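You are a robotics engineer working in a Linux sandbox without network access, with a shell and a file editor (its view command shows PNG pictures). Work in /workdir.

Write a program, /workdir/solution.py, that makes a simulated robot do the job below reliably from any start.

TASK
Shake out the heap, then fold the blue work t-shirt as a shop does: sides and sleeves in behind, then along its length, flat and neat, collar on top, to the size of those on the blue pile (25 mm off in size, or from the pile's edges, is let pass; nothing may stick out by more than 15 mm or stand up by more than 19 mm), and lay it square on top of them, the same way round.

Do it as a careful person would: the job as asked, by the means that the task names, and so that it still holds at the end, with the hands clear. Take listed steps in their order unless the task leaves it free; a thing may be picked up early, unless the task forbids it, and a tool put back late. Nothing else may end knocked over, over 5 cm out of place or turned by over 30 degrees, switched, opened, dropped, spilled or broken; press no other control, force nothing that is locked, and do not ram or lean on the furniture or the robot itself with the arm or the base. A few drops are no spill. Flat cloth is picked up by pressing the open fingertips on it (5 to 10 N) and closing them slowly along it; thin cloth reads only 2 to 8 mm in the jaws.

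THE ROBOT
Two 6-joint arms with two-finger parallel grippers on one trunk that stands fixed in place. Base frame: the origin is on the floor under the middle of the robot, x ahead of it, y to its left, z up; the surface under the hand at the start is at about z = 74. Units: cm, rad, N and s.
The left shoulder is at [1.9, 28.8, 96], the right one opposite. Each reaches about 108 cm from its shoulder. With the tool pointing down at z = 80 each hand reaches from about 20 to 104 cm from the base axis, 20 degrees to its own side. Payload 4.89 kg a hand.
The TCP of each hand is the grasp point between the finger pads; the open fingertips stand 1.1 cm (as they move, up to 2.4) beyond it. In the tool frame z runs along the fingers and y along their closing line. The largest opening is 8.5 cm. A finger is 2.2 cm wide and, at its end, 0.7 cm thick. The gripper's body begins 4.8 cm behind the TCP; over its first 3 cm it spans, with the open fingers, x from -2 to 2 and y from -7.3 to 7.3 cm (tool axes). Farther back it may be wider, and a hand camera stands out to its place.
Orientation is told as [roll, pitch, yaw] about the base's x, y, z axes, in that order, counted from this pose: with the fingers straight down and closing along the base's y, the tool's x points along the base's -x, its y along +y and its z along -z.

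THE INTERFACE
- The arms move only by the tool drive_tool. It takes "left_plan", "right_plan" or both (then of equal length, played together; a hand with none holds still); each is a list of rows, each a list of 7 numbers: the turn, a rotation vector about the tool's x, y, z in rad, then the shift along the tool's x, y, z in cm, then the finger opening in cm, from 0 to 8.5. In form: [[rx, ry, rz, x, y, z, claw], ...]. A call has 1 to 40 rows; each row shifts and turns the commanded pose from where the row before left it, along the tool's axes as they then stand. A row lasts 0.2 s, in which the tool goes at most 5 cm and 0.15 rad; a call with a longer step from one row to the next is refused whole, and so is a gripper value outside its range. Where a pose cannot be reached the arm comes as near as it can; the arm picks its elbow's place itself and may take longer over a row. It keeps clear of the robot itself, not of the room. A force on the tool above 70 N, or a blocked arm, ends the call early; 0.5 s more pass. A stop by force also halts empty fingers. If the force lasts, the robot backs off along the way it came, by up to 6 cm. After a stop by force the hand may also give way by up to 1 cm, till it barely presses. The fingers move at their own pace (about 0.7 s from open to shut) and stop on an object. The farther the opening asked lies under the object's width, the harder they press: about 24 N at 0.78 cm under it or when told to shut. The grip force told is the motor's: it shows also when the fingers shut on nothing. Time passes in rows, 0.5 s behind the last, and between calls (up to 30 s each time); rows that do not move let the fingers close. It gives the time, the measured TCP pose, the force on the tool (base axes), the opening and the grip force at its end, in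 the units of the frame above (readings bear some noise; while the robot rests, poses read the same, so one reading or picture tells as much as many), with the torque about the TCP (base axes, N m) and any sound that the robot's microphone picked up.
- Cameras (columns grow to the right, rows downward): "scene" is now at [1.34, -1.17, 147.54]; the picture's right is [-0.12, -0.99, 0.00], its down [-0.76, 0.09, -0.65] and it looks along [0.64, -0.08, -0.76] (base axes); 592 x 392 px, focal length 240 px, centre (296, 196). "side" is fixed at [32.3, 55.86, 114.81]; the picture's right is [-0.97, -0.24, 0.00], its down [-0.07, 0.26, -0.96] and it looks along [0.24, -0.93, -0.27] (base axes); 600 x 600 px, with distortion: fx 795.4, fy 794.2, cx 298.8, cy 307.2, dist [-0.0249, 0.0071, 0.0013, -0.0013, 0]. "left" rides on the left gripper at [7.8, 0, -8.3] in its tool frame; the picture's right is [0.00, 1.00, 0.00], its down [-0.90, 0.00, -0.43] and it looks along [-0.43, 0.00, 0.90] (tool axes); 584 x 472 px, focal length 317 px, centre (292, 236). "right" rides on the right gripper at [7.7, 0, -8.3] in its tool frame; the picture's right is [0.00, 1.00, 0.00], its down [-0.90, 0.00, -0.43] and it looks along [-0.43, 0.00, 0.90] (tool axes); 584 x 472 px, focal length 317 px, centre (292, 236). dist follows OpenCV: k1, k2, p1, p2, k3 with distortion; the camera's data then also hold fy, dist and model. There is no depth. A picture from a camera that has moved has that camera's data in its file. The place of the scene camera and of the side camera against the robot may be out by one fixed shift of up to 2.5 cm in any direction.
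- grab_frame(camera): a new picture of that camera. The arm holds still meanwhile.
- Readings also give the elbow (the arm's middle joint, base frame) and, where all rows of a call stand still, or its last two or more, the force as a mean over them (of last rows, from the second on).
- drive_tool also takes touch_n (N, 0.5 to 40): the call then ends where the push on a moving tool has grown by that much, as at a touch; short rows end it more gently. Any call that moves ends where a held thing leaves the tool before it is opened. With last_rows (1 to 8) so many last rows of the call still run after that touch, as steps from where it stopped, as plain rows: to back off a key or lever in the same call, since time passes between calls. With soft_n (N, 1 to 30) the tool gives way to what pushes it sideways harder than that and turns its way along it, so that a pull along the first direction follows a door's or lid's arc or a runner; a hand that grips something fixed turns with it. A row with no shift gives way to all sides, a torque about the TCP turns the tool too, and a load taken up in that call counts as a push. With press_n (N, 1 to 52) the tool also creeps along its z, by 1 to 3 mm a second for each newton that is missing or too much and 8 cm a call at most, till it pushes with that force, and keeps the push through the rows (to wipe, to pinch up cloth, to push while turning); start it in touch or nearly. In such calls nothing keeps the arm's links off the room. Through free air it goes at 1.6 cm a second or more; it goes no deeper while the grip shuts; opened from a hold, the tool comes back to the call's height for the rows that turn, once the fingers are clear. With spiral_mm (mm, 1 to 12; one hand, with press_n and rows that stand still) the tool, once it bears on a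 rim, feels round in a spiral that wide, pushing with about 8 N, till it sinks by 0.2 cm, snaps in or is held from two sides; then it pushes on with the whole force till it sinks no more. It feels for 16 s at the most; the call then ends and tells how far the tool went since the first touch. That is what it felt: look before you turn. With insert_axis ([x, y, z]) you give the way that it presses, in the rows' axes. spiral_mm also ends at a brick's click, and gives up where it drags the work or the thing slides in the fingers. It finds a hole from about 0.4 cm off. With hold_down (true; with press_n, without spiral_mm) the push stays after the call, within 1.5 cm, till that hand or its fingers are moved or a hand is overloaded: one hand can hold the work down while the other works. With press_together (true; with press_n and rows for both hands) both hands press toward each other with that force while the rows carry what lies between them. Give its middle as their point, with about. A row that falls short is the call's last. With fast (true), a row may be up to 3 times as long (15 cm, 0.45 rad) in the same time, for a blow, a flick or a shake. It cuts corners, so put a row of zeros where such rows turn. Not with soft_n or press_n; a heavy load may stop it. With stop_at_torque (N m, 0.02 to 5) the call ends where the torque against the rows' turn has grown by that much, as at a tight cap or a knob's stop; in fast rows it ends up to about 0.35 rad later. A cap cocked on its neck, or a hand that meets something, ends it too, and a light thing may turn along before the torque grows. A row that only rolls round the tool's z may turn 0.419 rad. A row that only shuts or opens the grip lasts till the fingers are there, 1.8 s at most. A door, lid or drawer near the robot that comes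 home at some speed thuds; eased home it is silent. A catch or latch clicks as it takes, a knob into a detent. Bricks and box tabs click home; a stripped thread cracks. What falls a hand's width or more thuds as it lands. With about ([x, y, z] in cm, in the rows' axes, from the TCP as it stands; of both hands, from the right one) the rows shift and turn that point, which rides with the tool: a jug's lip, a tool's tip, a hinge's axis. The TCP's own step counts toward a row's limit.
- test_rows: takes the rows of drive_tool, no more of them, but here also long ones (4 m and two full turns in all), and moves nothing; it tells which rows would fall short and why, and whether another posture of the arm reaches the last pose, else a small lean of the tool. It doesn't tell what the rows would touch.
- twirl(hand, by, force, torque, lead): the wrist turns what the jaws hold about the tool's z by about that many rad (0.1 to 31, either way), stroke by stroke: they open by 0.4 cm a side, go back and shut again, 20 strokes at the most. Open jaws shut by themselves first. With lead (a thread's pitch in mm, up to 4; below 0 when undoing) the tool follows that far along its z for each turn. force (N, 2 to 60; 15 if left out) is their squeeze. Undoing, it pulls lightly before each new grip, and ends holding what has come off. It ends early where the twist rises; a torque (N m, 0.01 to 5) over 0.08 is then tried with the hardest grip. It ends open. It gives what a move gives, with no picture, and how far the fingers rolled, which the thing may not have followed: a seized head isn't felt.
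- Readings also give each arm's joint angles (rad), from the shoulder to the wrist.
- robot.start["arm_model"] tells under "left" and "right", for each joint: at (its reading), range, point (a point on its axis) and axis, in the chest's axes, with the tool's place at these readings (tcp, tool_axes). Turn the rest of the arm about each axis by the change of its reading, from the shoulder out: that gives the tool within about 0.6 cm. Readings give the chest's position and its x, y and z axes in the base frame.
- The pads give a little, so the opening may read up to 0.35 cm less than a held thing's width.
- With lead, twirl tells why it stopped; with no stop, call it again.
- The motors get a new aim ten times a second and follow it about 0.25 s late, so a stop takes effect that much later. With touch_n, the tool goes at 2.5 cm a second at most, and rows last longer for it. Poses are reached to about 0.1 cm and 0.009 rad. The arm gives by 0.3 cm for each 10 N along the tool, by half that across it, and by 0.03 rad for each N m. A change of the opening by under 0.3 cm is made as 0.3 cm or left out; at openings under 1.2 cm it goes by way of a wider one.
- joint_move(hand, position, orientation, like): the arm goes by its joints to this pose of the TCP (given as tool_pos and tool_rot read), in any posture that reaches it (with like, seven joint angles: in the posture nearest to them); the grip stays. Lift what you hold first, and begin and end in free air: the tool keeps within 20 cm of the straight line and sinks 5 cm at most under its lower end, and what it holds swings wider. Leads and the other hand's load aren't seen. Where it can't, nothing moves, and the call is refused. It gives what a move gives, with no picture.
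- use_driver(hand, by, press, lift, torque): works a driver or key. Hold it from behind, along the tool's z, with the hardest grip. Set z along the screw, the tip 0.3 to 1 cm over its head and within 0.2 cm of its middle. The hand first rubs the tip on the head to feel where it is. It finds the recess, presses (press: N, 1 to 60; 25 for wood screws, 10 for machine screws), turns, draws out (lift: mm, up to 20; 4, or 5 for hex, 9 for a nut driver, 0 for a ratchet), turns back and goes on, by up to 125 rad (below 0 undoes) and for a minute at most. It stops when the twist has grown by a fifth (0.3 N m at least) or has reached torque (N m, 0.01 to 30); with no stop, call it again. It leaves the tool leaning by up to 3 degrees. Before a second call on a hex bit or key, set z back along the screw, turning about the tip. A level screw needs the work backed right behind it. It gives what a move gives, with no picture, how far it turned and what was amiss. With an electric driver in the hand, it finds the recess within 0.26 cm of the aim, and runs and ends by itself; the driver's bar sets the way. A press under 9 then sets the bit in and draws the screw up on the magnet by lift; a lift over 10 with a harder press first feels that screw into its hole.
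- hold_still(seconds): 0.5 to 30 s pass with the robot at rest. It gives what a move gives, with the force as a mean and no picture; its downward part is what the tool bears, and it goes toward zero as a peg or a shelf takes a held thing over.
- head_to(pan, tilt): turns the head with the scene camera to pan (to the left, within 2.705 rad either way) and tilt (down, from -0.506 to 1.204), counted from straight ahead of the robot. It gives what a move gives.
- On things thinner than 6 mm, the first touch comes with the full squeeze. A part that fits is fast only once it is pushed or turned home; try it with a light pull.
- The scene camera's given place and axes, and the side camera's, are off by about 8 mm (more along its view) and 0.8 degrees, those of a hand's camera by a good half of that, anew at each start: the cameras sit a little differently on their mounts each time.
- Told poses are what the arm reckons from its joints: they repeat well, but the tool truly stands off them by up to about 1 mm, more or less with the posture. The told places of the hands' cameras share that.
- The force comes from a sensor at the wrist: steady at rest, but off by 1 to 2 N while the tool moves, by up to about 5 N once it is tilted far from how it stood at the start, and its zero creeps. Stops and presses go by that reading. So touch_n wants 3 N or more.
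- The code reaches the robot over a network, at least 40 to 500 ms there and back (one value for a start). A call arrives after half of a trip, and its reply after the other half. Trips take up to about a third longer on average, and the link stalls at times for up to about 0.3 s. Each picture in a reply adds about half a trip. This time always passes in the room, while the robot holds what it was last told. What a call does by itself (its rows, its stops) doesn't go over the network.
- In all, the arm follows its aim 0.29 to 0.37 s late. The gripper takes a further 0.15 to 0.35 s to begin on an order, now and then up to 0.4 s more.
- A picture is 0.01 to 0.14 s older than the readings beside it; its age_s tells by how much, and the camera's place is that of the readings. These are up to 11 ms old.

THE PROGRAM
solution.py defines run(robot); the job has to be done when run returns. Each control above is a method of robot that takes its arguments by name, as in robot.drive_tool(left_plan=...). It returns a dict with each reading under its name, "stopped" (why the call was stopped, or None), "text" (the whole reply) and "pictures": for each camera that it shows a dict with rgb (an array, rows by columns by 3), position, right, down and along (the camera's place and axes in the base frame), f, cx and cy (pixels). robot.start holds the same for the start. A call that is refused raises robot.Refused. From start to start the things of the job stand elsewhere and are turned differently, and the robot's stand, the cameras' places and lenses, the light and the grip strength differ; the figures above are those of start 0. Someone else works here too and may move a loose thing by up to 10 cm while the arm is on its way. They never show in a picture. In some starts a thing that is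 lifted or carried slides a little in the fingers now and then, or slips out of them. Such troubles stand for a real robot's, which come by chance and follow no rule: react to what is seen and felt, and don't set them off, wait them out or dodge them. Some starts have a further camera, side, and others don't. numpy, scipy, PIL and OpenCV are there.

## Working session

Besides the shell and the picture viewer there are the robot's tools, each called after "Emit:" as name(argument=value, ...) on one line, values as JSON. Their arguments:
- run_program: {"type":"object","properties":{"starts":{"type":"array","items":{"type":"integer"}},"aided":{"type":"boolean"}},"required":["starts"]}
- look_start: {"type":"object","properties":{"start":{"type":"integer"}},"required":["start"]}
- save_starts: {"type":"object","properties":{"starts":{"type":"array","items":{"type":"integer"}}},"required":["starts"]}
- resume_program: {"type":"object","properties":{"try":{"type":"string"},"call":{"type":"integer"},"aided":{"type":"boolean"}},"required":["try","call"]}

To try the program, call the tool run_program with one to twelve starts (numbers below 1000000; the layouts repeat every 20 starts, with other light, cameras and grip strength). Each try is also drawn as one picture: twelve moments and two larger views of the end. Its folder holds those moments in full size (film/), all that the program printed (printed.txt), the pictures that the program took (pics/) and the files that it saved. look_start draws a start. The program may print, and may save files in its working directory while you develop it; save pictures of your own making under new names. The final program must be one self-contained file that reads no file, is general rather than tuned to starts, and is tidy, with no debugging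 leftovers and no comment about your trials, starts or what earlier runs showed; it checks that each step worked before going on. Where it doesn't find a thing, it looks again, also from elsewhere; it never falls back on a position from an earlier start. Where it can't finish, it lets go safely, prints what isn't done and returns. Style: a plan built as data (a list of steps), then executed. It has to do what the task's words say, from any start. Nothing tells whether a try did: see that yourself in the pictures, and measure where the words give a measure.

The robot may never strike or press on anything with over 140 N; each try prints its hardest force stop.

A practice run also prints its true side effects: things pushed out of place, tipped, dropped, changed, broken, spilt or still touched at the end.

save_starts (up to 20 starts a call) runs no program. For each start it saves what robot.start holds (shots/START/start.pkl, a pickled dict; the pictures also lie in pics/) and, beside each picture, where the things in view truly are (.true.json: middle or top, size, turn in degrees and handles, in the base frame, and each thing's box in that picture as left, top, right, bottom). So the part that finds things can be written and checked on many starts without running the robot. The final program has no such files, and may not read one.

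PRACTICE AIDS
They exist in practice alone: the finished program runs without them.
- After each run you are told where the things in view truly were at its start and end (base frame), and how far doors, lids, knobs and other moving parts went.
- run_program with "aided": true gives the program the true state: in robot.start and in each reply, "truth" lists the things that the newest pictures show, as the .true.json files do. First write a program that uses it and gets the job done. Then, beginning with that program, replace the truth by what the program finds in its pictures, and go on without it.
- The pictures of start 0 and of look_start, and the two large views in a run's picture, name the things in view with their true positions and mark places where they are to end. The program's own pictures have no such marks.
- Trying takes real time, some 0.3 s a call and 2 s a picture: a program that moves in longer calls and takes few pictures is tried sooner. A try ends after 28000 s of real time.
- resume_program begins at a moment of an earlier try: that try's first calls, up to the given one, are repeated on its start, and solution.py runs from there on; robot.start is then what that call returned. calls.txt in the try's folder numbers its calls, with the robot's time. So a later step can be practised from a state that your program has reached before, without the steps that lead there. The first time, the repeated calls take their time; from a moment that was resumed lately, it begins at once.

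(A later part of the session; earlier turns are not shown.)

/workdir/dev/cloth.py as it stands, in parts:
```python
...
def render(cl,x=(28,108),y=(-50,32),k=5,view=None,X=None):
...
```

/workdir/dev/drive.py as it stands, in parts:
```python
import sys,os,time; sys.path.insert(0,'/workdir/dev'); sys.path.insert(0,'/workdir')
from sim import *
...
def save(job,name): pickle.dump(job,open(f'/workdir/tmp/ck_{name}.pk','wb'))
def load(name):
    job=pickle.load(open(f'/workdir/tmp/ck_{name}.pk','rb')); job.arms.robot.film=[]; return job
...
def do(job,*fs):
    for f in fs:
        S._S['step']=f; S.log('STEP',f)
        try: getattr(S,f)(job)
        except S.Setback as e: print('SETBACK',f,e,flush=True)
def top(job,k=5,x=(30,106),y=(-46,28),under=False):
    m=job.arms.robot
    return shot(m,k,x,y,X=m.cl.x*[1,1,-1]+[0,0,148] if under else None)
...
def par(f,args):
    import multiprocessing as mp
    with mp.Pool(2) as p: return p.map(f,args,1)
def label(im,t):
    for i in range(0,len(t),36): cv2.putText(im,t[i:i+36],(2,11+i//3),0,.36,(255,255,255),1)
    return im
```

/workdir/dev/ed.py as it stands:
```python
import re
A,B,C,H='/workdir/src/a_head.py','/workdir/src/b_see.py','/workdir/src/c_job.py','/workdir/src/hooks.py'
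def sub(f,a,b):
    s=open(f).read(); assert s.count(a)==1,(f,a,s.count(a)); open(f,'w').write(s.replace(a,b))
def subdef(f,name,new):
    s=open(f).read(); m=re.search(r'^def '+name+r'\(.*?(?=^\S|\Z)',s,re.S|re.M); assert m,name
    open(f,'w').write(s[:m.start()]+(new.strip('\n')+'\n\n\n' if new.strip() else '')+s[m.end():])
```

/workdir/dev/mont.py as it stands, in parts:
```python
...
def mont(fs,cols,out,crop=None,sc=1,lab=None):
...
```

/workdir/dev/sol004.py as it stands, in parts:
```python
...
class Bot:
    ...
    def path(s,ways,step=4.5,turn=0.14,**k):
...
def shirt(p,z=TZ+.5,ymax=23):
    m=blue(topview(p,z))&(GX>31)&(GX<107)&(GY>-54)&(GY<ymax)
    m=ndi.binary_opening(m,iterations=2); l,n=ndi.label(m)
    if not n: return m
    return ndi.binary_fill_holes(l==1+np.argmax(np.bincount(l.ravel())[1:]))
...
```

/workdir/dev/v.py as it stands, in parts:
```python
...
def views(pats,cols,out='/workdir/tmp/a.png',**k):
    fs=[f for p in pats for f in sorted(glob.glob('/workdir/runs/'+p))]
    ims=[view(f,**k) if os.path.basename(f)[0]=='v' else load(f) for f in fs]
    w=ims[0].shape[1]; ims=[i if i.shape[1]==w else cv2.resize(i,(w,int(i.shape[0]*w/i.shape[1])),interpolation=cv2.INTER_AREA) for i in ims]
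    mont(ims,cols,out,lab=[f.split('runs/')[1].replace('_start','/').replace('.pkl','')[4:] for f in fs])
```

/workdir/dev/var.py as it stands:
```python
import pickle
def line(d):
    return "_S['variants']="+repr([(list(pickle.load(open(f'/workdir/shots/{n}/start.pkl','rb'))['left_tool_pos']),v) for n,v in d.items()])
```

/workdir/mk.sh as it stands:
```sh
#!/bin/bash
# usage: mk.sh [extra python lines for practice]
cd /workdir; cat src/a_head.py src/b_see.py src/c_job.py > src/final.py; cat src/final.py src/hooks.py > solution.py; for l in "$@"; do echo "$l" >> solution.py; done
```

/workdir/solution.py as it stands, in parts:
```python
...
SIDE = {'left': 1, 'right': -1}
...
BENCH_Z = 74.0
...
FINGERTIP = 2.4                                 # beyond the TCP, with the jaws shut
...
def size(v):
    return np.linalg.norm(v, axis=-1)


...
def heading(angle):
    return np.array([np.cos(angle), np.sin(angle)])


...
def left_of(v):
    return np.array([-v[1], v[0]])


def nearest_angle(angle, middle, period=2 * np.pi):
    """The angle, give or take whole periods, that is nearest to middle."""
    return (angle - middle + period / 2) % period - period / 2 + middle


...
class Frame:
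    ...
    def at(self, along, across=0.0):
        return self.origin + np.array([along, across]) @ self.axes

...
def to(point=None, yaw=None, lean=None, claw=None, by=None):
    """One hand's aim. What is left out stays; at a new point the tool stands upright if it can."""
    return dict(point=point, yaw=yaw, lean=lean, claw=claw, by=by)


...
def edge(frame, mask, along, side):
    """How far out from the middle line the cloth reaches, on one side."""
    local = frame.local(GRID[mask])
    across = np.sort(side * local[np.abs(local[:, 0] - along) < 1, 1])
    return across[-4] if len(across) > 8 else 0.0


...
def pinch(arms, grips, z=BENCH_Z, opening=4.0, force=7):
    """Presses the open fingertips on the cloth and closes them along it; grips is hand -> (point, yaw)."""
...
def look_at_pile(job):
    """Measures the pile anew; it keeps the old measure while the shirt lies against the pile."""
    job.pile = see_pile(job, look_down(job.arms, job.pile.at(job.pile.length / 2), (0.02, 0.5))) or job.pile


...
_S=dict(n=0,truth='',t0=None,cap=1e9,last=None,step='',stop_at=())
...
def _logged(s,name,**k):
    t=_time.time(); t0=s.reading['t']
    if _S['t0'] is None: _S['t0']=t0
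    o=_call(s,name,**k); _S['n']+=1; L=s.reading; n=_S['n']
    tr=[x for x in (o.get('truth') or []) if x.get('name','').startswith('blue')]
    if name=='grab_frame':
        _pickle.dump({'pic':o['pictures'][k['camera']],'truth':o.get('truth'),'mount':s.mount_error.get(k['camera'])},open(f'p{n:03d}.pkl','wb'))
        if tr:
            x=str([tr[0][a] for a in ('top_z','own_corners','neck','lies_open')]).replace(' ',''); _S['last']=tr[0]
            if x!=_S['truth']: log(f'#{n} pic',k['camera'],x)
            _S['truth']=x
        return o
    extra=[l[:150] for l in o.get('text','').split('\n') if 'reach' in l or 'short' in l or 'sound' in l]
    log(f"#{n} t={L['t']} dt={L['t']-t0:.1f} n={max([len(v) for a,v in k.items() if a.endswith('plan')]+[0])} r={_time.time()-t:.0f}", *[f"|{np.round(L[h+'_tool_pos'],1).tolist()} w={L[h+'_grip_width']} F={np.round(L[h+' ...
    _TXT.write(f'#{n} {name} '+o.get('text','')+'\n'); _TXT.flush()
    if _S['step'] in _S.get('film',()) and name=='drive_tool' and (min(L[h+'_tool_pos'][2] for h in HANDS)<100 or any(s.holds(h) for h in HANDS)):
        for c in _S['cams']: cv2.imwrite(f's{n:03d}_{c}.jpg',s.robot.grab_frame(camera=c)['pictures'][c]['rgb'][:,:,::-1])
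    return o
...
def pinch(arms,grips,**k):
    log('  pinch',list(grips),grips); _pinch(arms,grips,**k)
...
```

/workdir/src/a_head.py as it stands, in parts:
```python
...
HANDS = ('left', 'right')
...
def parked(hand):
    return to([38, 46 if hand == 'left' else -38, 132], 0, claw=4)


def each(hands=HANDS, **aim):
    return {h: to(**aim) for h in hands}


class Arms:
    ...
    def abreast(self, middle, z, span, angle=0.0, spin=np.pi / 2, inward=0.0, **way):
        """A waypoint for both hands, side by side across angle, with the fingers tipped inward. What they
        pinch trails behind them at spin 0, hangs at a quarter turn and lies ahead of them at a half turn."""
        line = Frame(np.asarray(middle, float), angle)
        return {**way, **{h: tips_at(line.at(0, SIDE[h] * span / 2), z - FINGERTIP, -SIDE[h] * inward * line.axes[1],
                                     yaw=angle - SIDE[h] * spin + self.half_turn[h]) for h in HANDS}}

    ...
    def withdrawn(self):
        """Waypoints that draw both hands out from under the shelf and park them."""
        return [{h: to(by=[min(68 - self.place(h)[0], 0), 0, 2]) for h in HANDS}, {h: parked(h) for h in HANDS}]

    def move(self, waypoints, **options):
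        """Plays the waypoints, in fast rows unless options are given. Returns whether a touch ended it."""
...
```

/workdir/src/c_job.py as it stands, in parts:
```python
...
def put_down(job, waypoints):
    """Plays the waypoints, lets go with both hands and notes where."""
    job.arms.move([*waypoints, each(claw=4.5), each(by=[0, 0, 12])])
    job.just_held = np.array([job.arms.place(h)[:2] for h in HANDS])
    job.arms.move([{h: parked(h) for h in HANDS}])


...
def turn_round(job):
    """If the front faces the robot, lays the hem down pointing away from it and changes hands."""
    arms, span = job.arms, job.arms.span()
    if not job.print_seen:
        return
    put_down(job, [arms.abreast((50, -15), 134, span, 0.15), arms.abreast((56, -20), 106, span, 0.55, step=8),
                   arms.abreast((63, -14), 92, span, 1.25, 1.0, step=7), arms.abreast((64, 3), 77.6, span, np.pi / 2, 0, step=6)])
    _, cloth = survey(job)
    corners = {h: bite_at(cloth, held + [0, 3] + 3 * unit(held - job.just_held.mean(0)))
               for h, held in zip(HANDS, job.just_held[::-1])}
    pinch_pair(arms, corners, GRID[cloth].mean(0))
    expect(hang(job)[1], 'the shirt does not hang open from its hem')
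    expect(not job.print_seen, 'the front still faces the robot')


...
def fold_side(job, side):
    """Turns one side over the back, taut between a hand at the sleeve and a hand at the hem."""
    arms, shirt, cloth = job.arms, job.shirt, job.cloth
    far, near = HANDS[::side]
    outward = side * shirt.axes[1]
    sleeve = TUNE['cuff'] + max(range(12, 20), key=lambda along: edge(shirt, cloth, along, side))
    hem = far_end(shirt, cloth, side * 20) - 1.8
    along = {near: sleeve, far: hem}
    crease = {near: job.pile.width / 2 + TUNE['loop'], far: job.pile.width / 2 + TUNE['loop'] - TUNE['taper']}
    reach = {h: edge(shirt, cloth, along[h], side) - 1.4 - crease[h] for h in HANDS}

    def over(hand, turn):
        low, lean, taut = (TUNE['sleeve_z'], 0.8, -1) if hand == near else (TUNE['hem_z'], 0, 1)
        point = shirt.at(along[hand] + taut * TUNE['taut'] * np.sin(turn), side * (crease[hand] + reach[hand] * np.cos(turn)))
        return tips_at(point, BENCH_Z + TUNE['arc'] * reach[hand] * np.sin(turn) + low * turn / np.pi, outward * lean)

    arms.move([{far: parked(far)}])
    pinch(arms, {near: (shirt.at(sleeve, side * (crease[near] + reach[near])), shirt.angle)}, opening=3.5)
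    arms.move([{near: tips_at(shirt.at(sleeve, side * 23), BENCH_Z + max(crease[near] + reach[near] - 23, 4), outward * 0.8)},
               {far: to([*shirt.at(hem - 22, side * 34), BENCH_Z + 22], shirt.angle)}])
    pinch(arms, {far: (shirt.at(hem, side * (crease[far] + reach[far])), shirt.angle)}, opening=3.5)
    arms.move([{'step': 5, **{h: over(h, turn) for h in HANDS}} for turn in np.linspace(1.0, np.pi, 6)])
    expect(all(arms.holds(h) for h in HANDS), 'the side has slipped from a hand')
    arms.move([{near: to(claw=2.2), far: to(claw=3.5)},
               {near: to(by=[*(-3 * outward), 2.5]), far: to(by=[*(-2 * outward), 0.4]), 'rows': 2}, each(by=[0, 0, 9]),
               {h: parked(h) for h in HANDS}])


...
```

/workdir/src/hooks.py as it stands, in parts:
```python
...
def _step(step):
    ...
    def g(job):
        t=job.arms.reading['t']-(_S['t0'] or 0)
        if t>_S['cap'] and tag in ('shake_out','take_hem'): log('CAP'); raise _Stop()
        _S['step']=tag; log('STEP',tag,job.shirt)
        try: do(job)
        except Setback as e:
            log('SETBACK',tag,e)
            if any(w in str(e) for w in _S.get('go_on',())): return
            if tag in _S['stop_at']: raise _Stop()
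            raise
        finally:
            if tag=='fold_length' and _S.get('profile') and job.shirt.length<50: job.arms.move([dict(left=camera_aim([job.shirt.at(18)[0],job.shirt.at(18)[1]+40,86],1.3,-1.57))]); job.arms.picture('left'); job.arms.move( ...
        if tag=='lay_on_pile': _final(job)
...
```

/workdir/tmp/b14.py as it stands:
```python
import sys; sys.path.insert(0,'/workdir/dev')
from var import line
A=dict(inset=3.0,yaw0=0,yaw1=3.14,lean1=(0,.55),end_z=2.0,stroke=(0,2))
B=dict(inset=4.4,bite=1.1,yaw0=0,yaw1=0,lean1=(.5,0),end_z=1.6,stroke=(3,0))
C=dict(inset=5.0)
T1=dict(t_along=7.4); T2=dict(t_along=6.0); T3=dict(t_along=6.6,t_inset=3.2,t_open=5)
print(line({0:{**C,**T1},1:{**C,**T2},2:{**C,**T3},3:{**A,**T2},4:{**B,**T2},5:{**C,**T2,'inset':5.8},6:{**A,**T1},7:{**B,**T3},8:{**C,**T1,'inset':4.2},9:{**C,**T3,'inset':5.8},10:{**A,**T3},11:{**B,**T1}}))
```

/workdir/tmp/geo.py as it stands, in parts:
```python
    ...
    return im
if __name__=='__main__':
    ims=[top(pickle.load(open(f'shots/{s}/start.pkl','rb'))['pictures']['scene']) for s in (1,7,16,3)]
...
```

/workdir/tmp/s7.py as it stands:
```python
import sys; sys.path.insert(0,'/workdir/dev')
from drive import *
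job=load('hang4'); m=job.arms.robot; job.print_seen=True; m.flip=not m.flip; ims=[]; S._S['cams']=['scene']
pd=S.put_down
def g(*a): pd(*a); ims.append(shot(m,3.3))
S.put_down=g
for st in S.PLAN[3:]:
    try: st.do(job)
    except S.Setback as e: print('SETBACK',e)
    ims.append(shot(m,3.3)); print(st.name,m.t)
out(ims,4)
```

View /workdir/tmp/a.png

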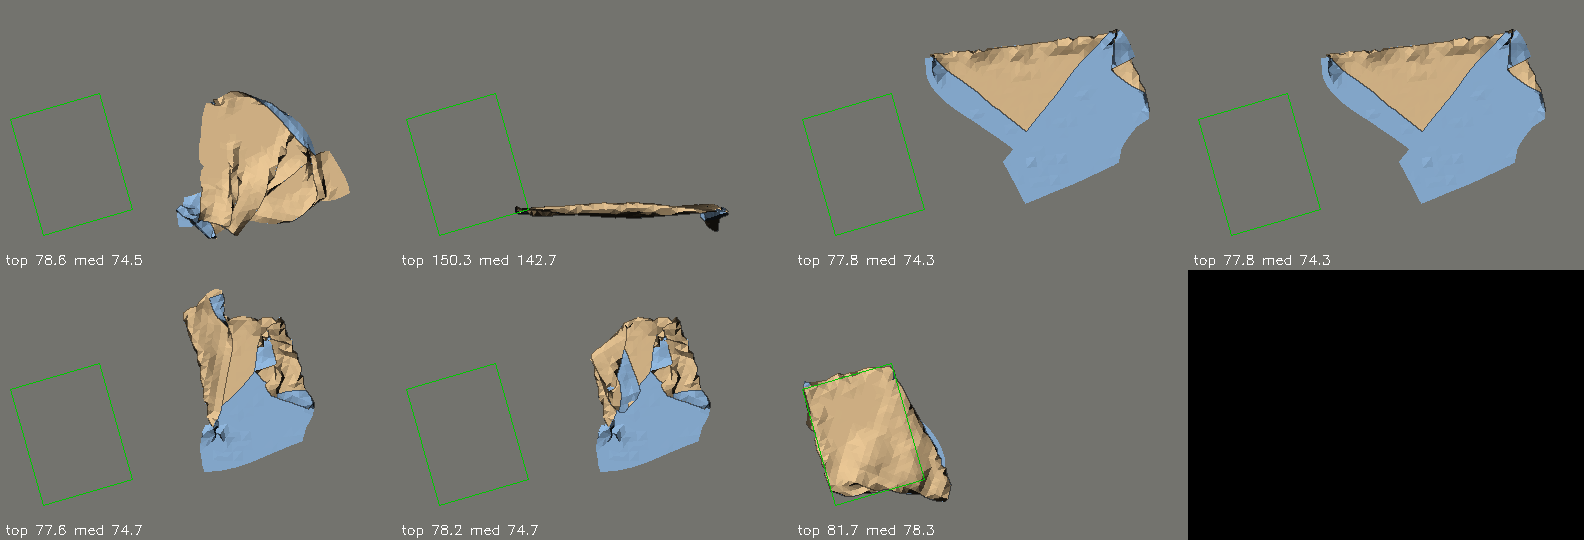

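```bash
cd /workdir; cat > tmp/e4.py <<'EOF'
import sys; sys.path.insert(0,'/workdir/dev')
from ed import *
sub(C,"for h in HANDS])\n    job.arms.move([{h: parked(h) for h in HANDS}])\n","for h in HANDS])\n    job.arms.move(job.arms.withdrawn())\n") if open(C).read().count("for h in HANDS])\n    job.arms.move([{h: parked(h) for h in HANDS}])\n")==1 else print('??')
sub(C,"""each(by=[0, 0, 9]),
               {h: parked(h) for h in HANDS}])""","""each(by=[0, 0, 9]),
               *arms.withdrawn()])""")
sub(C,"""[arms.abreast((50, -15), 134, span, 0.15), arms.abreast((56, -20), 106, span, 0.55, step=8),
                   arms.abreast((63, -14), 92, span, 1.25, 1.0, step=7), arms.abreast((64, 3), 77.6, span, np.pi / 2, 0, step=6)]""",
"""[arms.abreast((53, -22), 145, span - 2, 0.7, step=9), arms.abreast((55, -25), 113, span, 0.9, step=8),
                   arms.abreast((61, -17), 92, span, 1.3, 1.0, step=7), arms.abreast((64, 0), 77.6, span, np.pi / 2, 0, step=6)]""")
sub(H,"_S.get('go_on',())): return","_S.get('go_on',())) and 23<job.shirt.width<36 and (job.shirt.length>64 if tag=='fold_sides' else 30<job.shirt.length<42): return")
EOF
python tmp/e4.py; grep -n "parked(h) for" src/c_job.py
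./mk.sh "$(python tmp/b14.py)" "_S.update(cap=215,go_on=['evenly','size of'],film=('fold_sides','fold_length','lay_on_pile'),profile=1,press=1)"
time python tmp/s7.py 2>&1 | cut -c1-170 | tail -40
```

```text
381:    free = {h: parked(h) for h in HANDS if h not in holding}
385:    for waypoints in moves + [[each(claw=4.5), each(holding, by=[0, 0, 12])], [{h: parked(h) for h in HANDS}]]:
431:    job.arms.move([{h: parked(h) for h in HANDS}])
call 38 ['move', 'put_down', 'g', 'turn_round'] {'right shelf': (11, array([ 81., -29., 127.]))}
   grip left layers 1 [[66, 21], [69, 21]]
   grip right layers 1 [[63, -24], [63, -21], [66, -24], [66, -21]]
turn the back to the robot 69.1
lay the shirt face down 81.1
   grip right layers 1 [[18, 30], [18, 33], [21, 30], [21, 33]]
   grip left layers 1 [[66, 21], [66, 24]]
   grip left layers 2 [[18, -30], [18, -27], [18, -24], [21, -30], [21, -27]]
   grip right layers 1 [[66, -24], [66, -21], [69, -24], [69, -21]]
call 87 ['move', 'fold_side', 'fold_sides', 'g'] {'arms': (6, [2.2, 5.0, 6.0])}
fold in the sides and sleeves 135.10000000000002
   grip left layers 2 [[66, 9], [66, 21], [66, 24], [69, 9], [69, 21]]
   grip right layers 2 [[66, -24], [66, -21], [66, -9], [66, -6], [69, -21], [69, -12], [69, -9]]
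fold along the length 154.80000000000004
   grip left layers 4 [[6, 12], [6, 18], [9, 12], [66, 12], [66, 18], [66, 21], [69, 12]]
   grip right layers 4 [[6, -18], [6, -15], [6, -12], [9, -12], [66, -21], [66, -18], [66, -15], [66, -12], [69, -12]]
lay the shirt on the pile 204.20000000000007
real	2m51.544s
user	2m50.537s
sys	0m1.040s
```

View /workdir/tmp/a.png

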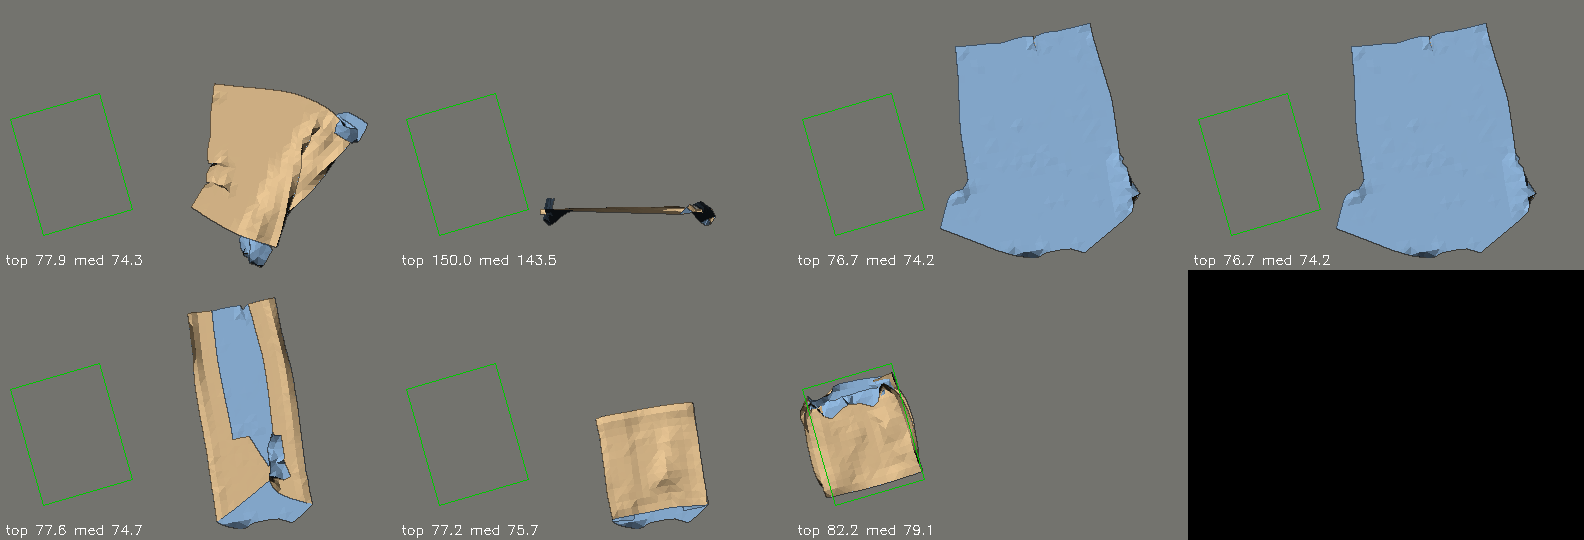

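```bash
cd /workdir; sed -i 's/T2=dict(t_along=6.0); T3=dict(t_along=6.6/T2=dict(t_along=6.4); T3=dict(t_along=7.0/' tmp/b14.py
python - <<'EOF'
import sys; sys.path.insert(0,'/workdir/dev')
from ed import *
sub(H,"for c in _S['cams']: cv2","for c in _S['cams']+['scene']*(_S['step']=='lay_on_pile'): cv2")
EOF
./mk.sh
cat > tmp/s8.py <<'EOF'
import sys; sys.path.insert(0,'/workdir/dev')
from drive import *
from solution import *
def mk(name):
    job=load('strip_'+name); job.arms.robot.verbose=0; do(job,'fold_length'); S.look_at_pile(job); save(job,'pack_'+name)
def f(a):
    name,kw=a; T=dict(along=7.0,inset=2,op=6,y0=np.pi,s=(.85,.65,.5,.5,.25,0),inw=0,inw2=0,end=1.3); T.update(kw)
    job=load('pack_'+name); arms=job.arms; m=arms.robot; shirt=job.shirt; along=T['along']; s=T['s']
    pile, drop, top_ = job.pile, shirt.length - along, job.pile_z + FINGERTIP
    points = {h: shirt.at(along, SIDE[h] * (edge(shirt, job.cloth, along + 1, SIDE[h]) - T['inset'])) for h in HANDS}
    S.pinch(arms,{h:(points[h],shirt.angle-SIDE[h]*T['y0']) for h in HANDS},z=BENCH_Z + 0.6, opening=T['op'], force=9)
    span, end = size(points['left'] - points['right']), along + (pile.length - shirt.length) / 2
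    def lift(along, z, spin, inw): return arms.abreast(shirt.at(along), z, span, shirt.angle, spin * np.pi, inw, step=6)
    def lay(along, up, spin, step=4):
        way = arms.abreast(pile.at(along), top_ + up, span, nearest_angle(pile.angle + np.pi, 0), spin * np.pi, T['inw2'], step=step); way['right']['lean'] = (0, max(0.4,T['inw2'])); return way
    arms.move([lift(along + 2, BENCH_Z + 8, s[0],T['inw']), lift(along + 12, BENCH_Z + 21, s[1],T['inw']),lift(shirt.length - 6, BENCH_Z + drop + 1,s[2],T['inw']), lift(shirt.length - 6, top_ + drop + 5,s[2],T['inw']),lay(end + drop + 1, drop + 4, s[2],step=6), {'rows': 7}])
    X=m.cl.x.copy(); im0=render(m.cl,(76,122),(22,66),5,X=np.c_[X[:,2],X[:,1],-X[:,0]])[0]
    arms.move([lay(end + drop + 0.5, drop - 1,s[2]), lay(end + 0.6 * drop, 0.75 * drop,s[3]), lay(end + 0.25 * drop, 0.38 * drop, s[4]),lay(end + 2, 4, s[5]), lay(end, T['end'], s[5], step=2)])
    im1=top(job,5,(36,82),(22,66))
    outward = {h: to(by=[*(-3 * SIDE[h] * left_of(heading(pile.angle))), 0.4]) for h in HANDS}
    arms.move([each(claw=4.5), {**outward, 'rows': 2}, each(by=[-3, 0, 12])])
    return np.vstack([label(im0,name+str(list(kw.items())).replace("'",'').replace(' ','')),im1,top(job,5,(36,82),(22,66))])
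if __name__=='__main__':
    if sys.argv[1]=='mk': par(mk,'abc')
    else: V=eval(sys.argv[1]); mont(par(f,[(n,v) for n in sys.argv[2] for v in V]),8,'/workdir/tmp/'+sys.argv[3])
EOF
mkdir -p tmp/bg; cp solution.py tmp/bg/solution.py; sed "s#sys.path.insert(0,'/workdir')#sys.path.insert(0,'/workdir/tmp/bg')#" dev/drive.py > tmp/bg/drive.py; sed "s#^from drive#sys.path.insert(0,'/workdir/tmp/bg')\nfrom drive#" tmp/s8.py > tmp/bg/s8.py
(python tmp/bg/s8.py mk; python tmp/bg/s8.py "[{},dict(inw=.6),dict(inw=.6,s=(.6,.2,0,0,0,0)),dict(inw=.6,inw2=.5,s=(.7,.4,.25,.1,0,0)),dict(along=5.5),dict(along=5.5,inset=4.5,y0=1.57,op=4.5,s=(.5,)*6),dict(along=6,inset=3,y0=2.4,op=5,s=(.6,.4,.3,.2,0,-.2)),dict(along=6,inset=3,y0=2.2,op=5,s=(.7,)*6)]" abc t1.png) > tmp/bg/out.txt 2>&1 &
./mk.sh "$(python tmp/b14.py)" "_S.update(cap=215,go_on=['evenly','size of'],film=('fold_sides','fold_length','lay_on_pile'),profile=1,press=1)"; python -c "import solution"; rm -f log.txt texts.txt
```

```text
(no output)
```

Emit:
run_program(starts=[0,1,2,3,4,5,6,7,8,9,10,11], aided=true)

```text
start 0: the program ran to its end; ended at 218 s after 148 calls; force stops 0; side effects: none; picture: runs/014_start0/film.png
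truly, at the start (base frame, cm): blue work t-shirt middle [58.4, -4.5, 78.1], its own corners (two of the hem, then the upper outer ends) [[48.9, -5.8, 74.9], [59.2, -2.3, 74.1], [49.8, -15.2, 74.8], [50.8, 1.9, 74.1]], the middle of its top edge [69.0, -8.0, 74.4], 12% lying open; folded work t-shirt middle [55.9, 43.6, 76.9], turned -93.0 degrees; folded work t-shirt middle [56.4, 42.4, 74.9], turned -95.0 degrees
truly, at the end (base frame, cm): blue work t-shirt middle [72.0, -8.2, 74.5], its own corners (two of the hem, then the upper outer ends) [[89.4, 31.2, 74.3], [59.1, 2.7, 75.2], [86.6, -45.3, 76.3], [41.4, 4.7, 74.3]], the middle of its top edge [57.0, -29.3, 74.3], 64% lying open
Could not take up the hem: the left hand fell short of its aim
Could not shake out the heap: the shirt is not to be seen
Could not shake out the heap: the shirt is not to be seen
Could not shake out the heap: the shirt is not to be seen
Could not shake out the heap: the shirt is not to be seen
Could not shake out the heap: the shirt is not to be seen
Could not shake out the heap: the shirt is not to be seen
Could not shake out the heap: the shirt is not to be seen
Could not shake out the heap: the shirt is not to be seen
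Could not shake out the heap: the shirt is not to be seen

start 1: the program ran to its end; ended at 378 s after 222 calls; force stops 0; side effects: none; picture: runs/014_start1/film.png
truly, at the start (base frame, cm): blue work t-shirt middle [59.4, -6.6, 78.6], its own corners (two of the hem, then the upper outer ends) [[69.2, -10.9, 74.2], [66.0, -9.0, 74.1], [69.0, -2.7, 77.0], [69.0, -4.1, 74.4]], the middle of its top edge [53.6, -4.5, 81.9], 12% lying open; folded work t-shirt middle [59.3, 45.2, 76.9], turned -81.0 degrees; folded work t-shirt middle [59.8, 45.4, 74.9], turned -84.0 degrees
truly, at the end (base frame, cm): blue work t-shirt middle [59.9, 52.4, 79.0], its own corners (two of the hem, then the upper outer ends) [[56.9, 67.2, 78.8], [74.8, 51.1, 81.6], [65.7, 45.2, 79.3], [56.6, 53.7, 78.4]], the middle of its top edge [67.4, 51.5, 82.5], 24% lying open
The shirt lies folded on the pile.

start 2: the program ran to its end; ended at 216 s after 111 calls; force stops 6, the hardest at 70 N; side effects: ws pile was pushed out of place; picture: runs/014_start2/film.png
truly, at the start (base frame, cm): blue work t-shirt middle [58.4, -4.5, 78.1], its own corners (two of the hem, then the upper outer ends) [[48.9, -5.8, 74.9], [59.2, -2.3, 74.1], [49.8, -15.2, 74.8], [50.8, 1.9, 74.1]], the middle of its top edge [69.0, -8.0, 74.4], 12% lying open; folded work t-shirt middle [59.3, 40.5, 76.9], turned -91.0 degrees; folded work t-shirt middle [59.9, 39.5, 74.9], turned -94.0 degrees
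truly, at the end (base frame, cm): blue work t-shirt middle [72.3, -4.4, 74.7], its own corners (two of the hem, then the upper outer ends) [[81.2, 33.3, 78.1], [59.7, 3.0, 76.1], [86.4, -41.7, 74.5], [43.4, 9.1, 74.3]], the middle of its top edge [55.9, -25.3, 74.2], 63% lying open
Could not shake out the heap: stopped in row 21 (left hand): the force on the tool passed its limit at 70 N (the readings are from after the stop); the commanded pose is now the measured one
Could not shake out the heap: stopped in row 4 (left hand): the force on the tool passed its limit at 70 N (the readings are from after the stop); the commanded pose is now the measured one
Could not shake out the heap: stopped in row 5 (left hand): the force on the tool passed its limit at 70 N (the readings are from after the stop); the commanded pose is now the measured one
Could not shake out the heap: stopped in row 5 (left hand): the force on the tool passed its limit at 70 N (the readings are from after the stop); the commanded pose is now the measured one
Could not shake out the heap: stopped in row 5 (left hand): the force on the tool passed its limit at 70 N (the readings are from after the stop); the commanded pose is now the measured one
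Could not shake out the heap: stopped in row 5 (left hand): the force on the tool passed its limit at 70 N (the readings are from after the stop); the commanded pose is now the measured one

start 3: the program ran to its end; ended at 330 s after 212 calls; force stops 0; side effects: none; picture: runs/014_start3/film.png
truly, at the start (base frame, cm): blue work t-shirt middle [59.6, -7.5, 78.1], its own corners (two of the hem, then the upper outer ends) [[69.1, -6.2, 74.9], [58.8, -9.7, 74.1], [68.2, 3.2, 74.8], [67.2, -14.0, 74.1]], the middle of its top edge [49.0, -4.0, 74.4], 12% lying open; folded work t-shirt middle [59.7, 42.6, 76.9], turned -108.0 degrees; folded work t-shirt middle [59.7, 42.7, 74.9], turned -111.0 degrees
truly, at the end (base frame, cm): blue work t-shirt middle [60.3, 46.3, 78.7], its own corners (two of the hem, then the upper outer ends) [[80.2, 53.0, 76.2], [66.1, 26.6, 80.4], [58.9, 43.8, 78.4], [58.6, 54.4, 78.8]], the middle of its top edge [73.8, 40.7, 79.5], 30% lying open
The shirt lies folded on the pile.

start 4: the program ran to its end; ended at 407 s after 224 calls; force stops 0; side effects: none; picture: runs/014_start4/film.png
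truly, at the start (base frame, cm): blue work t-shirt middle [59.4, -6.6, 78.6], its own corners (two of the hem, then the upper outer ends) [[69.2, -10.9, 74.2], [66.0, -9.0, 74.1], [69.0, -2.7, 77.0], [69.0, -4.1, 74.4]], the middle of its top edge [53.6, -4.5, 81.9], 12% lying open
truly, at the end (base frame, cm): blue work t-shirt middle [62.3, 45.6, 79.5], its own corners (two of the hem, then the upper outer ends) [[71.7, 52.5, 80.9], [77.5, 44.2, 78.1], [68.0, 39.4, 79.5], [64.2, 50.5, 80.2]], the middle of its top edge [69.3, 48.6, 80.0], 25% lying open
The shirt lies folded on the pile.

start 5: the program ran to its end; ended at 217 s after 93 calls; force stops 0; side effects: ws shirt is still touched; picture: runs/014_start5/film.png
truly, at the start (base frame, cm): blue work t-shirt middle [59.6, -7.5, 78.1], its own corners (two of the hem, then the upper outer ends) [[69.1, -6.2, 74.9], [58.8, -9.7, 74.1], [68.2, 3.2, 74.8], [67.2, -14.0, 74.1]], the middle of its top edge [49.0, -4.0, 74.4], 12% lying open; folded work t-shirt middle [55.9, 41.7, 76.9], turned -83.0 degrees; folded work t-shirt middle [56.4, 41.6, 74.9], turned -86.0 degrees
truly, at the end (base frame, cm): blue work t-shirt middle [46.5, -1.4, 115.0], its own corners (two of the hem, then the upper outer ends) [[46.4, 16.4, 148.6], [46.4, -22.0, 148.5], [49.4, -24.5, 93.8], [45.7, 23.6, 94.4]], the middle of its top edge [46.9, -2.8, 83.9], 9% lying open

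start 6: the program ran to its end; ended at 317 s after 136 calls; force stops 2, the hardest at 70 N; side effects: ws pile was pushed out of place; picture: runs/014_start6/film.png
truly, at the start (base frame, cm): blue work t-shirt middle [59.4, -6.6, 78.6], its own corners (two of the hem, then the upper outer ends) [[69.2, -10.9, 74.2], [66.0, -9.0, 74.1], [69.0, -2.7, 77.0], [69.0, -4.0, 74.4]], the middle of its top edge [53.6, -4.5, 81.9], 12% lying open; folded work t-shirt middle [58.5, 43.1, 76.9], turned -95.0 degrees; folded work t-shirt middle [58.9, 41.7, 74.9], turned -98.0 degrees
truly, at the end (base frame, cm): blue work t-shirt middle [56.3, -14.5, 76.4], its own corners (two of the hem, then the upper outer ends) [[45.7, -12.1, 76.2], [48.7, 2.5, 74.2], [35.6, -14.7, 74.1], [70.8, -12.8, 82.5]], the middle of its top edge [57.3, -10.3, 75.4], 26% lying open
Could not shake out the heap: stopped in row 21 (left hand): the force on the tool passed its limit at 70 N (the readings are from after the stop); the commanded pose is now the measured one
Could not fold in the sides and sleeves: stopped in row 6 (left hand): the force on the tool passed its limit at 70 N (the readings are from after the stop); the commanded pose is now the measured one

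start 7: the program ran to its end; ended at 429 s after 210 calls; force stops 0; side effects: none; picture: runs/014_start7/film.png
truly, at the start (base frame, cm): blue work t-shirt middle [58.4, -4.5, 78.1], its own corners (two of the hem, then the upper outer ends) [[48.9, -5.8, 74.9], [59.2, -2.3, 74.1], [49.8, -15.2, 74.8], [50.8, 1.9, 74.1]], the middle of its top edge [69.0, -8.0, 74.4], 12% lying open; folded work t-shirt middle [55.9, 40.7, 76.9], turned -85.0 degrees; folded work t-shirt middle [56.4, 40.4, 74.9], turned -88.0 degrees
truly, at the end (base frame, cm): blue work t-shirt middle [52.8, 48.1, 79.4], its own corners (two of the hem, then the upper outer ends) [[65.9, 51.1, 80.5], [70.3, 46.9, 78.7], [45.6, 49.6, 79.8], [52.3, 53.5, 82.8]], the middle of its top edge [55.2, 47.4, 81.6], 24% lying open
The shirt lies folded on the pile.

start 8: the program ran to its end; ended at 221 s after 132 calls; force stops 7, the hardest at 70 N; side effects: ws pile was pushed out of place; picture: runs/014_start8/film.png
truly, at the start (base frame, cm): blue work t-shirt middle [58.4, -4.5, 78.1], its own corners (two of the hem, then the upper outer ends) [[48.9, -5.8, 74.9], [59.2, -2.3, 74.1], [49.8, -15.2, 74.8], [50.8, 1.9, 74.1]], the middle of its top edge [69.0, -8.0, 74.4], 12% lying open; folded work t-shirt middle [57.0, 40.7, 76.9], turned -85.0 degrees; folded work t-shirt middle [57.5, 40.5, 74.9], turned -87.0 degrees
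truly, at the end (base frame, cm): blue work t-shirt middle [70.6, -3.9, 74.7], its own corners (two of the hem, then the upper outer ends) [[85.5, 33.8, 75.3], [56.1, 1.3, 75.4], [85.4, -41.6, 74.5], [41.8, 10.1, 74.3]], the middle of its top edge [54.6, -24.4, 74.2], 61% lying open
Could not shake out the heap: stopped in row 21 (left hand): the force on the tool passed its limit at 70 N (the readings are from after the stop); the commanded pose is now the measured one
Could not shake out the heap: stopped in row 5 (left hand): the force on the tool passed its limit at 70 N (the readings are from after the stop); the commanded pose is now the measured one
Could not shake out the heap: stopped in row 5 (left hand): the force on the tool passed its limit at 70 N (the readings are from after the stop); the commanded pose is now the measured one
Could not shake out the heap: stopped in row 5 (left hand): the force on the tool passed its limit at 70 N (the readings are from after the stop); the commanded pose is now the measured one
Could not shake out the heap: a pinch has caught no cloth
Could not shake out the heap: stopped in row 5 (left hand): the force on the tool passed its limit at 70 N (the readings are from after the stop); the commanded pose is now the measured one
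Could not shake out the heap: stopped in row 4 (left hand): the force on the tool passed its limit at 70 N (the readings are from after the stop); the commanded pose is now the measured one
Could not shake out the heap: stopped in row 4 (left hand): the force on the tool passed its limit at 70 N (the readings are from after the stop); the commanded pose is now the measured one

start 9: the program ran to its end; ended at 219 s after 128 calls; force stops 4, the hardest at 70 N; side effects: ws pile was pushed out of place; ws pile was pushed out of place; picture: runs/014_start9/film.png
truly, at the start (base frame, cm): blue work t-shirt middle [58.6, -5.4, 78.6], its own corners (two of the hem, then the upper outer ends) [[48.8, -1.1, 74.2], [52.0, -3.0, 74.1], [49.0, -9.3, 77.0], [49.0, -8.0, 74.4]], the middle of its top edge [64.4, -7.5, 81.9], 12% lying open; folded work t-shirt middle [59.5, 42.0, 76.9], turned -79.0 degrees; folded work t-shirt middle [60.0, 42.0, 74.9], turned -82.0 degrees
truly, at the end (base frame, cm): blue work t-shirt middle [74.0, -0.7, 74.6], its own corners (two of the hem, then the upper outer ends) [[90.6, -41.0, 74.5], [62.5, -9.0, 75.9], [80.8, 32.1, 79.1], [44.8, -16.7, 74.3]], the middle of its top edge [57.4, 18.1, 75.1], 64% lying open
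Could not take up the hem: stopped in row 13 (left hand): the force on the tool passed its limit at 70 N (the readings are from after the stop); the commanded pose is now the measured one
Could not shake out the heap: stopped in row 6 (left hand): the force on the tool passed its limit at 70 N (the readings are from after the stop); the commanded pose is now the measured one
Could not shake out the heap: the shirt is not to be seen
Could not shake out the heap: stopped in row 6 (left hand): the force on the tool passed its limit at 70 N (the readings are from after the stop); the commanded pose is now the measured one
Could not shake out the heap: stopped in row 7 (left hand): the held thing left the tool; the commanded pose is now the measured one
Could not shake out the heap: stopped in row 6 (left hand): the force on the tool passed its limit at 70 N (the readings are from after the stop); the commanded pose is now the measured one
Could not shake out the heap: the shirt is not to be seen

start 10: the program ran to its end; ended at 227 s after 118 calls; force stops 1, the hardest at 70 N; side effects: ws pile was pushed out of place; picture: runs/014_start10/film.png
truly, at the start (base frame, cm): blue work t-shirt middle [59.4, -6.6, 78.6], its own corners (two of the hem, then the upper outer ends) [[69.2, -10.9, 74.2], [66.0, -9.0, 74.1], [69.0, -2.7, 77.0], [69.0, -4.1, 74.4]], the middle of its top edge [53.6, -4.5, 81.9], 12% lying open; folded work t-shirt middle [59.9, 41.9, 76.9], turned -76.0 degrees; folded work t-shirt middle [60.3, 41.6, 74.9], turned -79.0 degrees
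truly, at the end (base frame, cm): blue work t-shirt middle [54.3, -12.6, 77.0], its own corners (two of the hem, then the upper outer ends) [[74.0, -14.0, 75.4], [64.7, -14.8, 74.6], [56.9, -10.9, 74.1], [46.0, -21.3, 75.4]], the middle of its top edge [50.9, -9.6, 74.1], 20% lying open
Could not shake out the heap: stopped in row 21 (left hand): the force on the tool passed its limit at 70 N (the readings are from after the stop); the commanded pose is now the measured one
Could not shake out the heap: the shirt is not to be seen
Could not shake out the heap: the shirt is not to be seen
Could not shake out the heap: the shirt is not to be seen

start 11: the program ran to its end; ended at 302 s after 134 calls; force stops 0; side effects: none; picture: runs/014_start11/film.png
truly, at the start (base frame, cm): blue work t-shirt middle [59.6, -7.5, 78.1], its own corners (two of the hem, then the upper outer ends) [[69.1, -6.2, 74.9], [58.8, -9.7, 74.1], [68.2, 3.2, 74.8], [67.2, -14.0, 74.1]], the middle of its top edge [49.0, -4.0, 74.4], 12% lying open; folded work t-shirt middle [58.3, 42.4, 76.9], turned -95.0 degrees; folded work t-shirt middle [58.8, 41.1, 74.9], turned -98.0 degrees
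truly, at the end (base frame, cm): blue work t-shirt middle [51.4, -12.9, 77.1], its own corners (two of the hem, then the upper outer ends) [[73.9, -14.8, 74.2], [63.5, -15.6, 74.2], [43.7, -20.3, 74.2], [36.9, -15.5, 74.1]], the middle of its top edge [42.5, -9.2, 74.1], 17% lying open
Could not fold along the length: a pinch has caught no cloth
```

```bash
cd /workdir; cat tmp/bg/out.txt | cut -c1-150 | head; for n in 0 1 2 3 4 5 6 7 8 9 10 11; do echo "== $n"; grep -h 'STEP\|SETBACK\|hang \|hangs\|CAP\|VARIANT' runs/014_start$n/log.txt | cut -c1-110 | tr '\n' ';' | sed 's/STEP //g; s/ None//g; s/  */ /g' | cut -c1-1100; echo; done
```

```text
== 0
VARIANT {'inset': 5.0, 't_along': 7.4};find_pile;shake_out; hangs 71.5; hangs 77.0; hangs 45.75; hang (45.75,False) 74.68 print False;take_hem;SETBACK take_hem the left hand fell short of its aim;shake_out;SETBACK shake_out the shirt is not to be seen;shake_out;SETBACK shake_out the shirt is not to be seen;shake_out;SETBACK shake_out the shirt is not to be seen;shake_out;SETBACK shake_out the shirt is not to be seen;shake_out;SETBACK shake_out the shirt is not to be seen;shake_out;SETBACK shake_out the shirt is not to be seen;shake_out;SETBACK shake_out the shirt is not to be seen;shake_out;SETBACK shake_out the shirt is not to be seen;shake_out;SETBACK shake_out the shirt is not to be seen;CAP;

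== 1
VARIANT {'inset': 5.0, 't_along': 6.4};find_pile;shake_out; hangs 74.25; hangs 82.0; hangs 47.5; hang (47.5,False) 78.32 print False;take_hem; hangs 65.25; hang (65.25,False) 43.64 print False; hangs 65.75; hang (65.75,True) 44.79 print True;turn_round; hangs 67.25; hang (67.25,True) 45.97 print False;lay_face_down;fold_sides F(32.8,-8.2,3.3deg,67.6x0.0);fold_length F(33.2,-7.8,2.8deg,69.0x27.7);lay_on_pile F(34.7,-7.7,3.3deg,34.8x28.8);

== 2
VARIANT {'inset': 5.0, 't_along': 7.0, 't_inset': 3.2, 't_open': 5};find_pile;shake_out; hangs 75.0; hangs 75.25; hangs 44.0; hang (44.0,False) 76.58 print False;SETBACK shake_out stopped in row 21 (left hand): the force on the tool passed its limit at 70 N (the readings ;shake_out;SETBACK shake_out stopped in row 4 (left hand): the force on the tool passed its limit at 70 N (the readings a;shake_out;SETBACK shake_out stopped in row 5 (left hand): the force on the tool passed its limit at 70 N (the readings a;shake_out;SETBACK shake_out stopped in row 5 (left hand): the force on the tool passed its limit at 70 N (the readings a;shake_out;SETBACK shake_out stopped in row 5 (left hand): the force on the tool passed its limit at 70 N (the readings a;shake_out;SETBACK shake_out stopped in row 5 (left hand): the force on the tool passed its limit at 70 N (the readings a;CAP;

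== 3
VARIANT {'inset': 3.0, 'yaw0': 0, 'yaw1': 3.14, 'lean1': (0, 0.55), 'end_z': 2.0, 'stroke': (0, 2), 't_along':;find_pile;shake_out; hangs 87.75; hangs 81.5; hangs 40.5; hang (40.5,False) 71.67 print False;take_hem; hangs 54.25; hang (54.25,False) 67.28 print False; hangs 68.25; hang (68.25,True) 48.6 print False;turn_round;lay_face_down;fold_sides F(32.0,-8.5,4.2deg,68.7x0.0);fold_length F(32.8,-8.5,4.2deg,69.0x28.9);SETBACK fold_length the folded shirt is not the size of the pile;lay_on_pile F(33.5,-7.5,2.2deg,35.5x32.3);

== 4
VARIANT {'inset': 4.4, 'bite': 1.1, 'yaw0': 0, 'yaw1': 0, 'lean1': (0.5, 0), 'end_z': 1.6, 'stroke': (3, 0), ';find_pile;shake_out; hangs 69.75; hangs 76.75; hangs 44.0; hang (44.0,False) 75.26 print False;take_hem; hangs 52.25; hang (52.25,False) 73.03 print False; hangs 63.75; hang (63.75,True) 47.64 print True;turn_round; hangs 63.75; hang (63.75,True) 46.66 print False;lay_face_down;fold_sides F(33.2,-9.3,3.9deg,68.9x0.0);fold_length F(33.9,-8.9,3.4deg,68.7x28.4);lay_on_pile F(34.2,-8.0,0.9deg,33.3x28.3);

== 5
VARIANT {'inset': 5.8, 't_along': 6.4};find_pile;shake_out; hangs 31.25; hangs 72.5; hangs 42.0; hang (42.0,False) 53.99 print False;take_hem; hangs 67.25; hang (67.25,False) 42.11 print False; hangs 71.0; hang (71.0,True) 42.8 print True;turn_round; hangs 72.5; hang (72.5,False) 41.58 print False;CAP;

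== 6
VARIANT {'inset': 3.0, 'yaw0': 0, 'yaw1': 3.14, 'lean1': (0, 0.55), 'end_z': 2.0, 'stroke': (0, 2), 't_along':;find_pile;shake_out; hangs 70.75; hangs 74.25; hangs 42.75; hang (42.75,False) 75.25 print False;SETBACK shake_out stopped in row 21 (left hand): the force on the tool passed its limit at 70 N (the readings ;shake_out; hangs 76.5; hangs 64.75; hangs 35.5; hang (35.5,False) 70.93 print False;take_hem; hangs 66.0; hang (66.0,True) 45.08 print True;turn_round; hangs 73.0; hang (73.0,True) 49.78 print False;lay_face_down;fold_sides F(36.9,-2.3,11.4deg,64.7x0.0);SETBACK fold_sides stopped in row 6 (left hand): the force on the tool passed its limit at 70 N (the readings ;CAP;

== 7
VARIANT {'inset': 4.4, 'bite': 1.1, 'yaw0': 0, 'yaw1': 0, 'lean1': (0.5, 0), 'end_z': 1.6, 'stroke': (3, 0), ';find_pile;shake_out; hangs 79.5; hangs 87.75; hangs 46.5; hang (46.5,False) 77.11 print False;take_hem; hangs 67.5; hang (67.5,False) 43.46 print False; hangs 67.0; hang (67.0,True) 46.59 print False;turn_round;lay_face_down;fold_sides F(34.6,-9.2,3.2deg,68.1x0.0);fold_length F(34.7,-8.8,2.2deg,68.2x29.2);lay_on_pile F(34.7,-8.1,0.7deg,32.9x29.8);

== 8
VARIANT {'inset': 4.2, 't_along': 7.4};find_pile;shake_out; hangs 79.75; hangs 78.25; hangs 41.75; hang (41.75,False) 75.62 print False;SETBACK shake_out stopped in row 21 (left hand): the force on the tool passed its limit at 70 N (the readings ;shake_out;SETBACK shake_out stopped in row 5 (left hand): the force on the tool passed its limit at 70 N (the readings a;shake_out;SETBACK shake_out stopped in row 5 (left hand): the force on the tool passed its limit at 70 N (the readings a;shake_out;SETBACK shake_out stopped in row 5 (left hand): the force on the tool passed its limit at 70 N (the readings a;shake_out;SETBACK shake_out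 a pinch has caught no cloth;shake_out;SETBACK shake_out stopped in row 5 (left hand): the force on the tool passed its limit at 70 N (the readings a;shake_out;SETBACK shake_out stopped in row 4 (left hand): the force on the tool passed its limit at 70 N (the readings a;shake_out;SETBACK shake_out stopped in row 4 (left hand): the force on the tool passed its limit at 70 N (the readings a;CAP;

== 9
VARIANT {'inset': 5.8, 't_along': 7.0, 't_inset': 3.2, 't_open': 5};find_pile;shake_out; hangs 75.5; hangs 77.5; hangs 47.75; hang (47.75,False) 78.83 print False;take_hem;SETBACK take_hem stopped in row 13 (left hand): the force on the tool passed its limit at 70 N (the readings a;shake_out;SETBACK shake_out stopped in row 6 (left hand): the force on the tool passed its limit at 70 N (the readings a;shake_out;SETBACK shake_out the shirt is not to be seen;shake_out;SETBACK shake_out stopped in row 6 (left hand): the force on the tool passed its limit at 70 N (the readings a;shake_out;SETBACK shake_out stopped in row 7 (left hand): the held thing left the tool; the commanded pose is now the me;shake_out;SETBACK shake_out stopped in row 6 (left hand): the force on the tool passed its limit at 70 N (the readings a;shake_out;SETBACK shake_out the shirt is not to be seen;CAP;

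== 10
VARIANT {'inset': 3.0, 'yaw0': 0, 'yaw1': 3.14, 'lean1': (0, 0.55), 'end_z': 2.0, 'stroke': (0, 2), 't_along':;find_pile;shake_out; hangs 57.5; hangs 74.0; hangs 45.0; hang (45.0,False) 72.5 print False;SETBACK shake_out stopped in row 21 (left hand): the force on the tool passed its limit at 70 N (the readings ;shake_out; hangs 66.5;SETBACK shake_out the shirt is not to be seen;shake_out; hangs 62.5;SETBACK shake_out the shirt is not to be seen;shake_out; hangs 77.0;SETBACK shake_out the shirt is not to be seen;CAP;

== 11
VARIANT {'inset': 4.4, 'bite': 1.1, 'yaw0': 0, 'yaw1': 0, 'lean1': (0.5, 0), 'end_z': 1.6, 'stroke': (3, 0), ';find_pile;shake_out; hangs 76.5; hangs 83.0; hangs 48.0; hang (48.0,False) 79.4 print False;take_hem; hangs 67.5; hang (67.5,False) 41.45 print False; hangs 68.0; hang (68.0,True) 44.82 print False;turn_round;lay_face_down;fold_sides F(35.2,-12.1,7.3deg,66.3x0.0);fold_length F(35.1,-12.0,6.8deg,68.9x29.4);SETBACK fold_length a pinch has caught no cloth;CAP;
```

```bash
cd /workdir; python -c "
import sys; sys.path.insert(0,'dev'); from v import *; views(['014_start%d/v*%s*'%(n,k) for n in (1,3,4,7,11) for k in ('lay_face','fold_','pile')],6,sc=.95)"
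```

```text
(no output)
```

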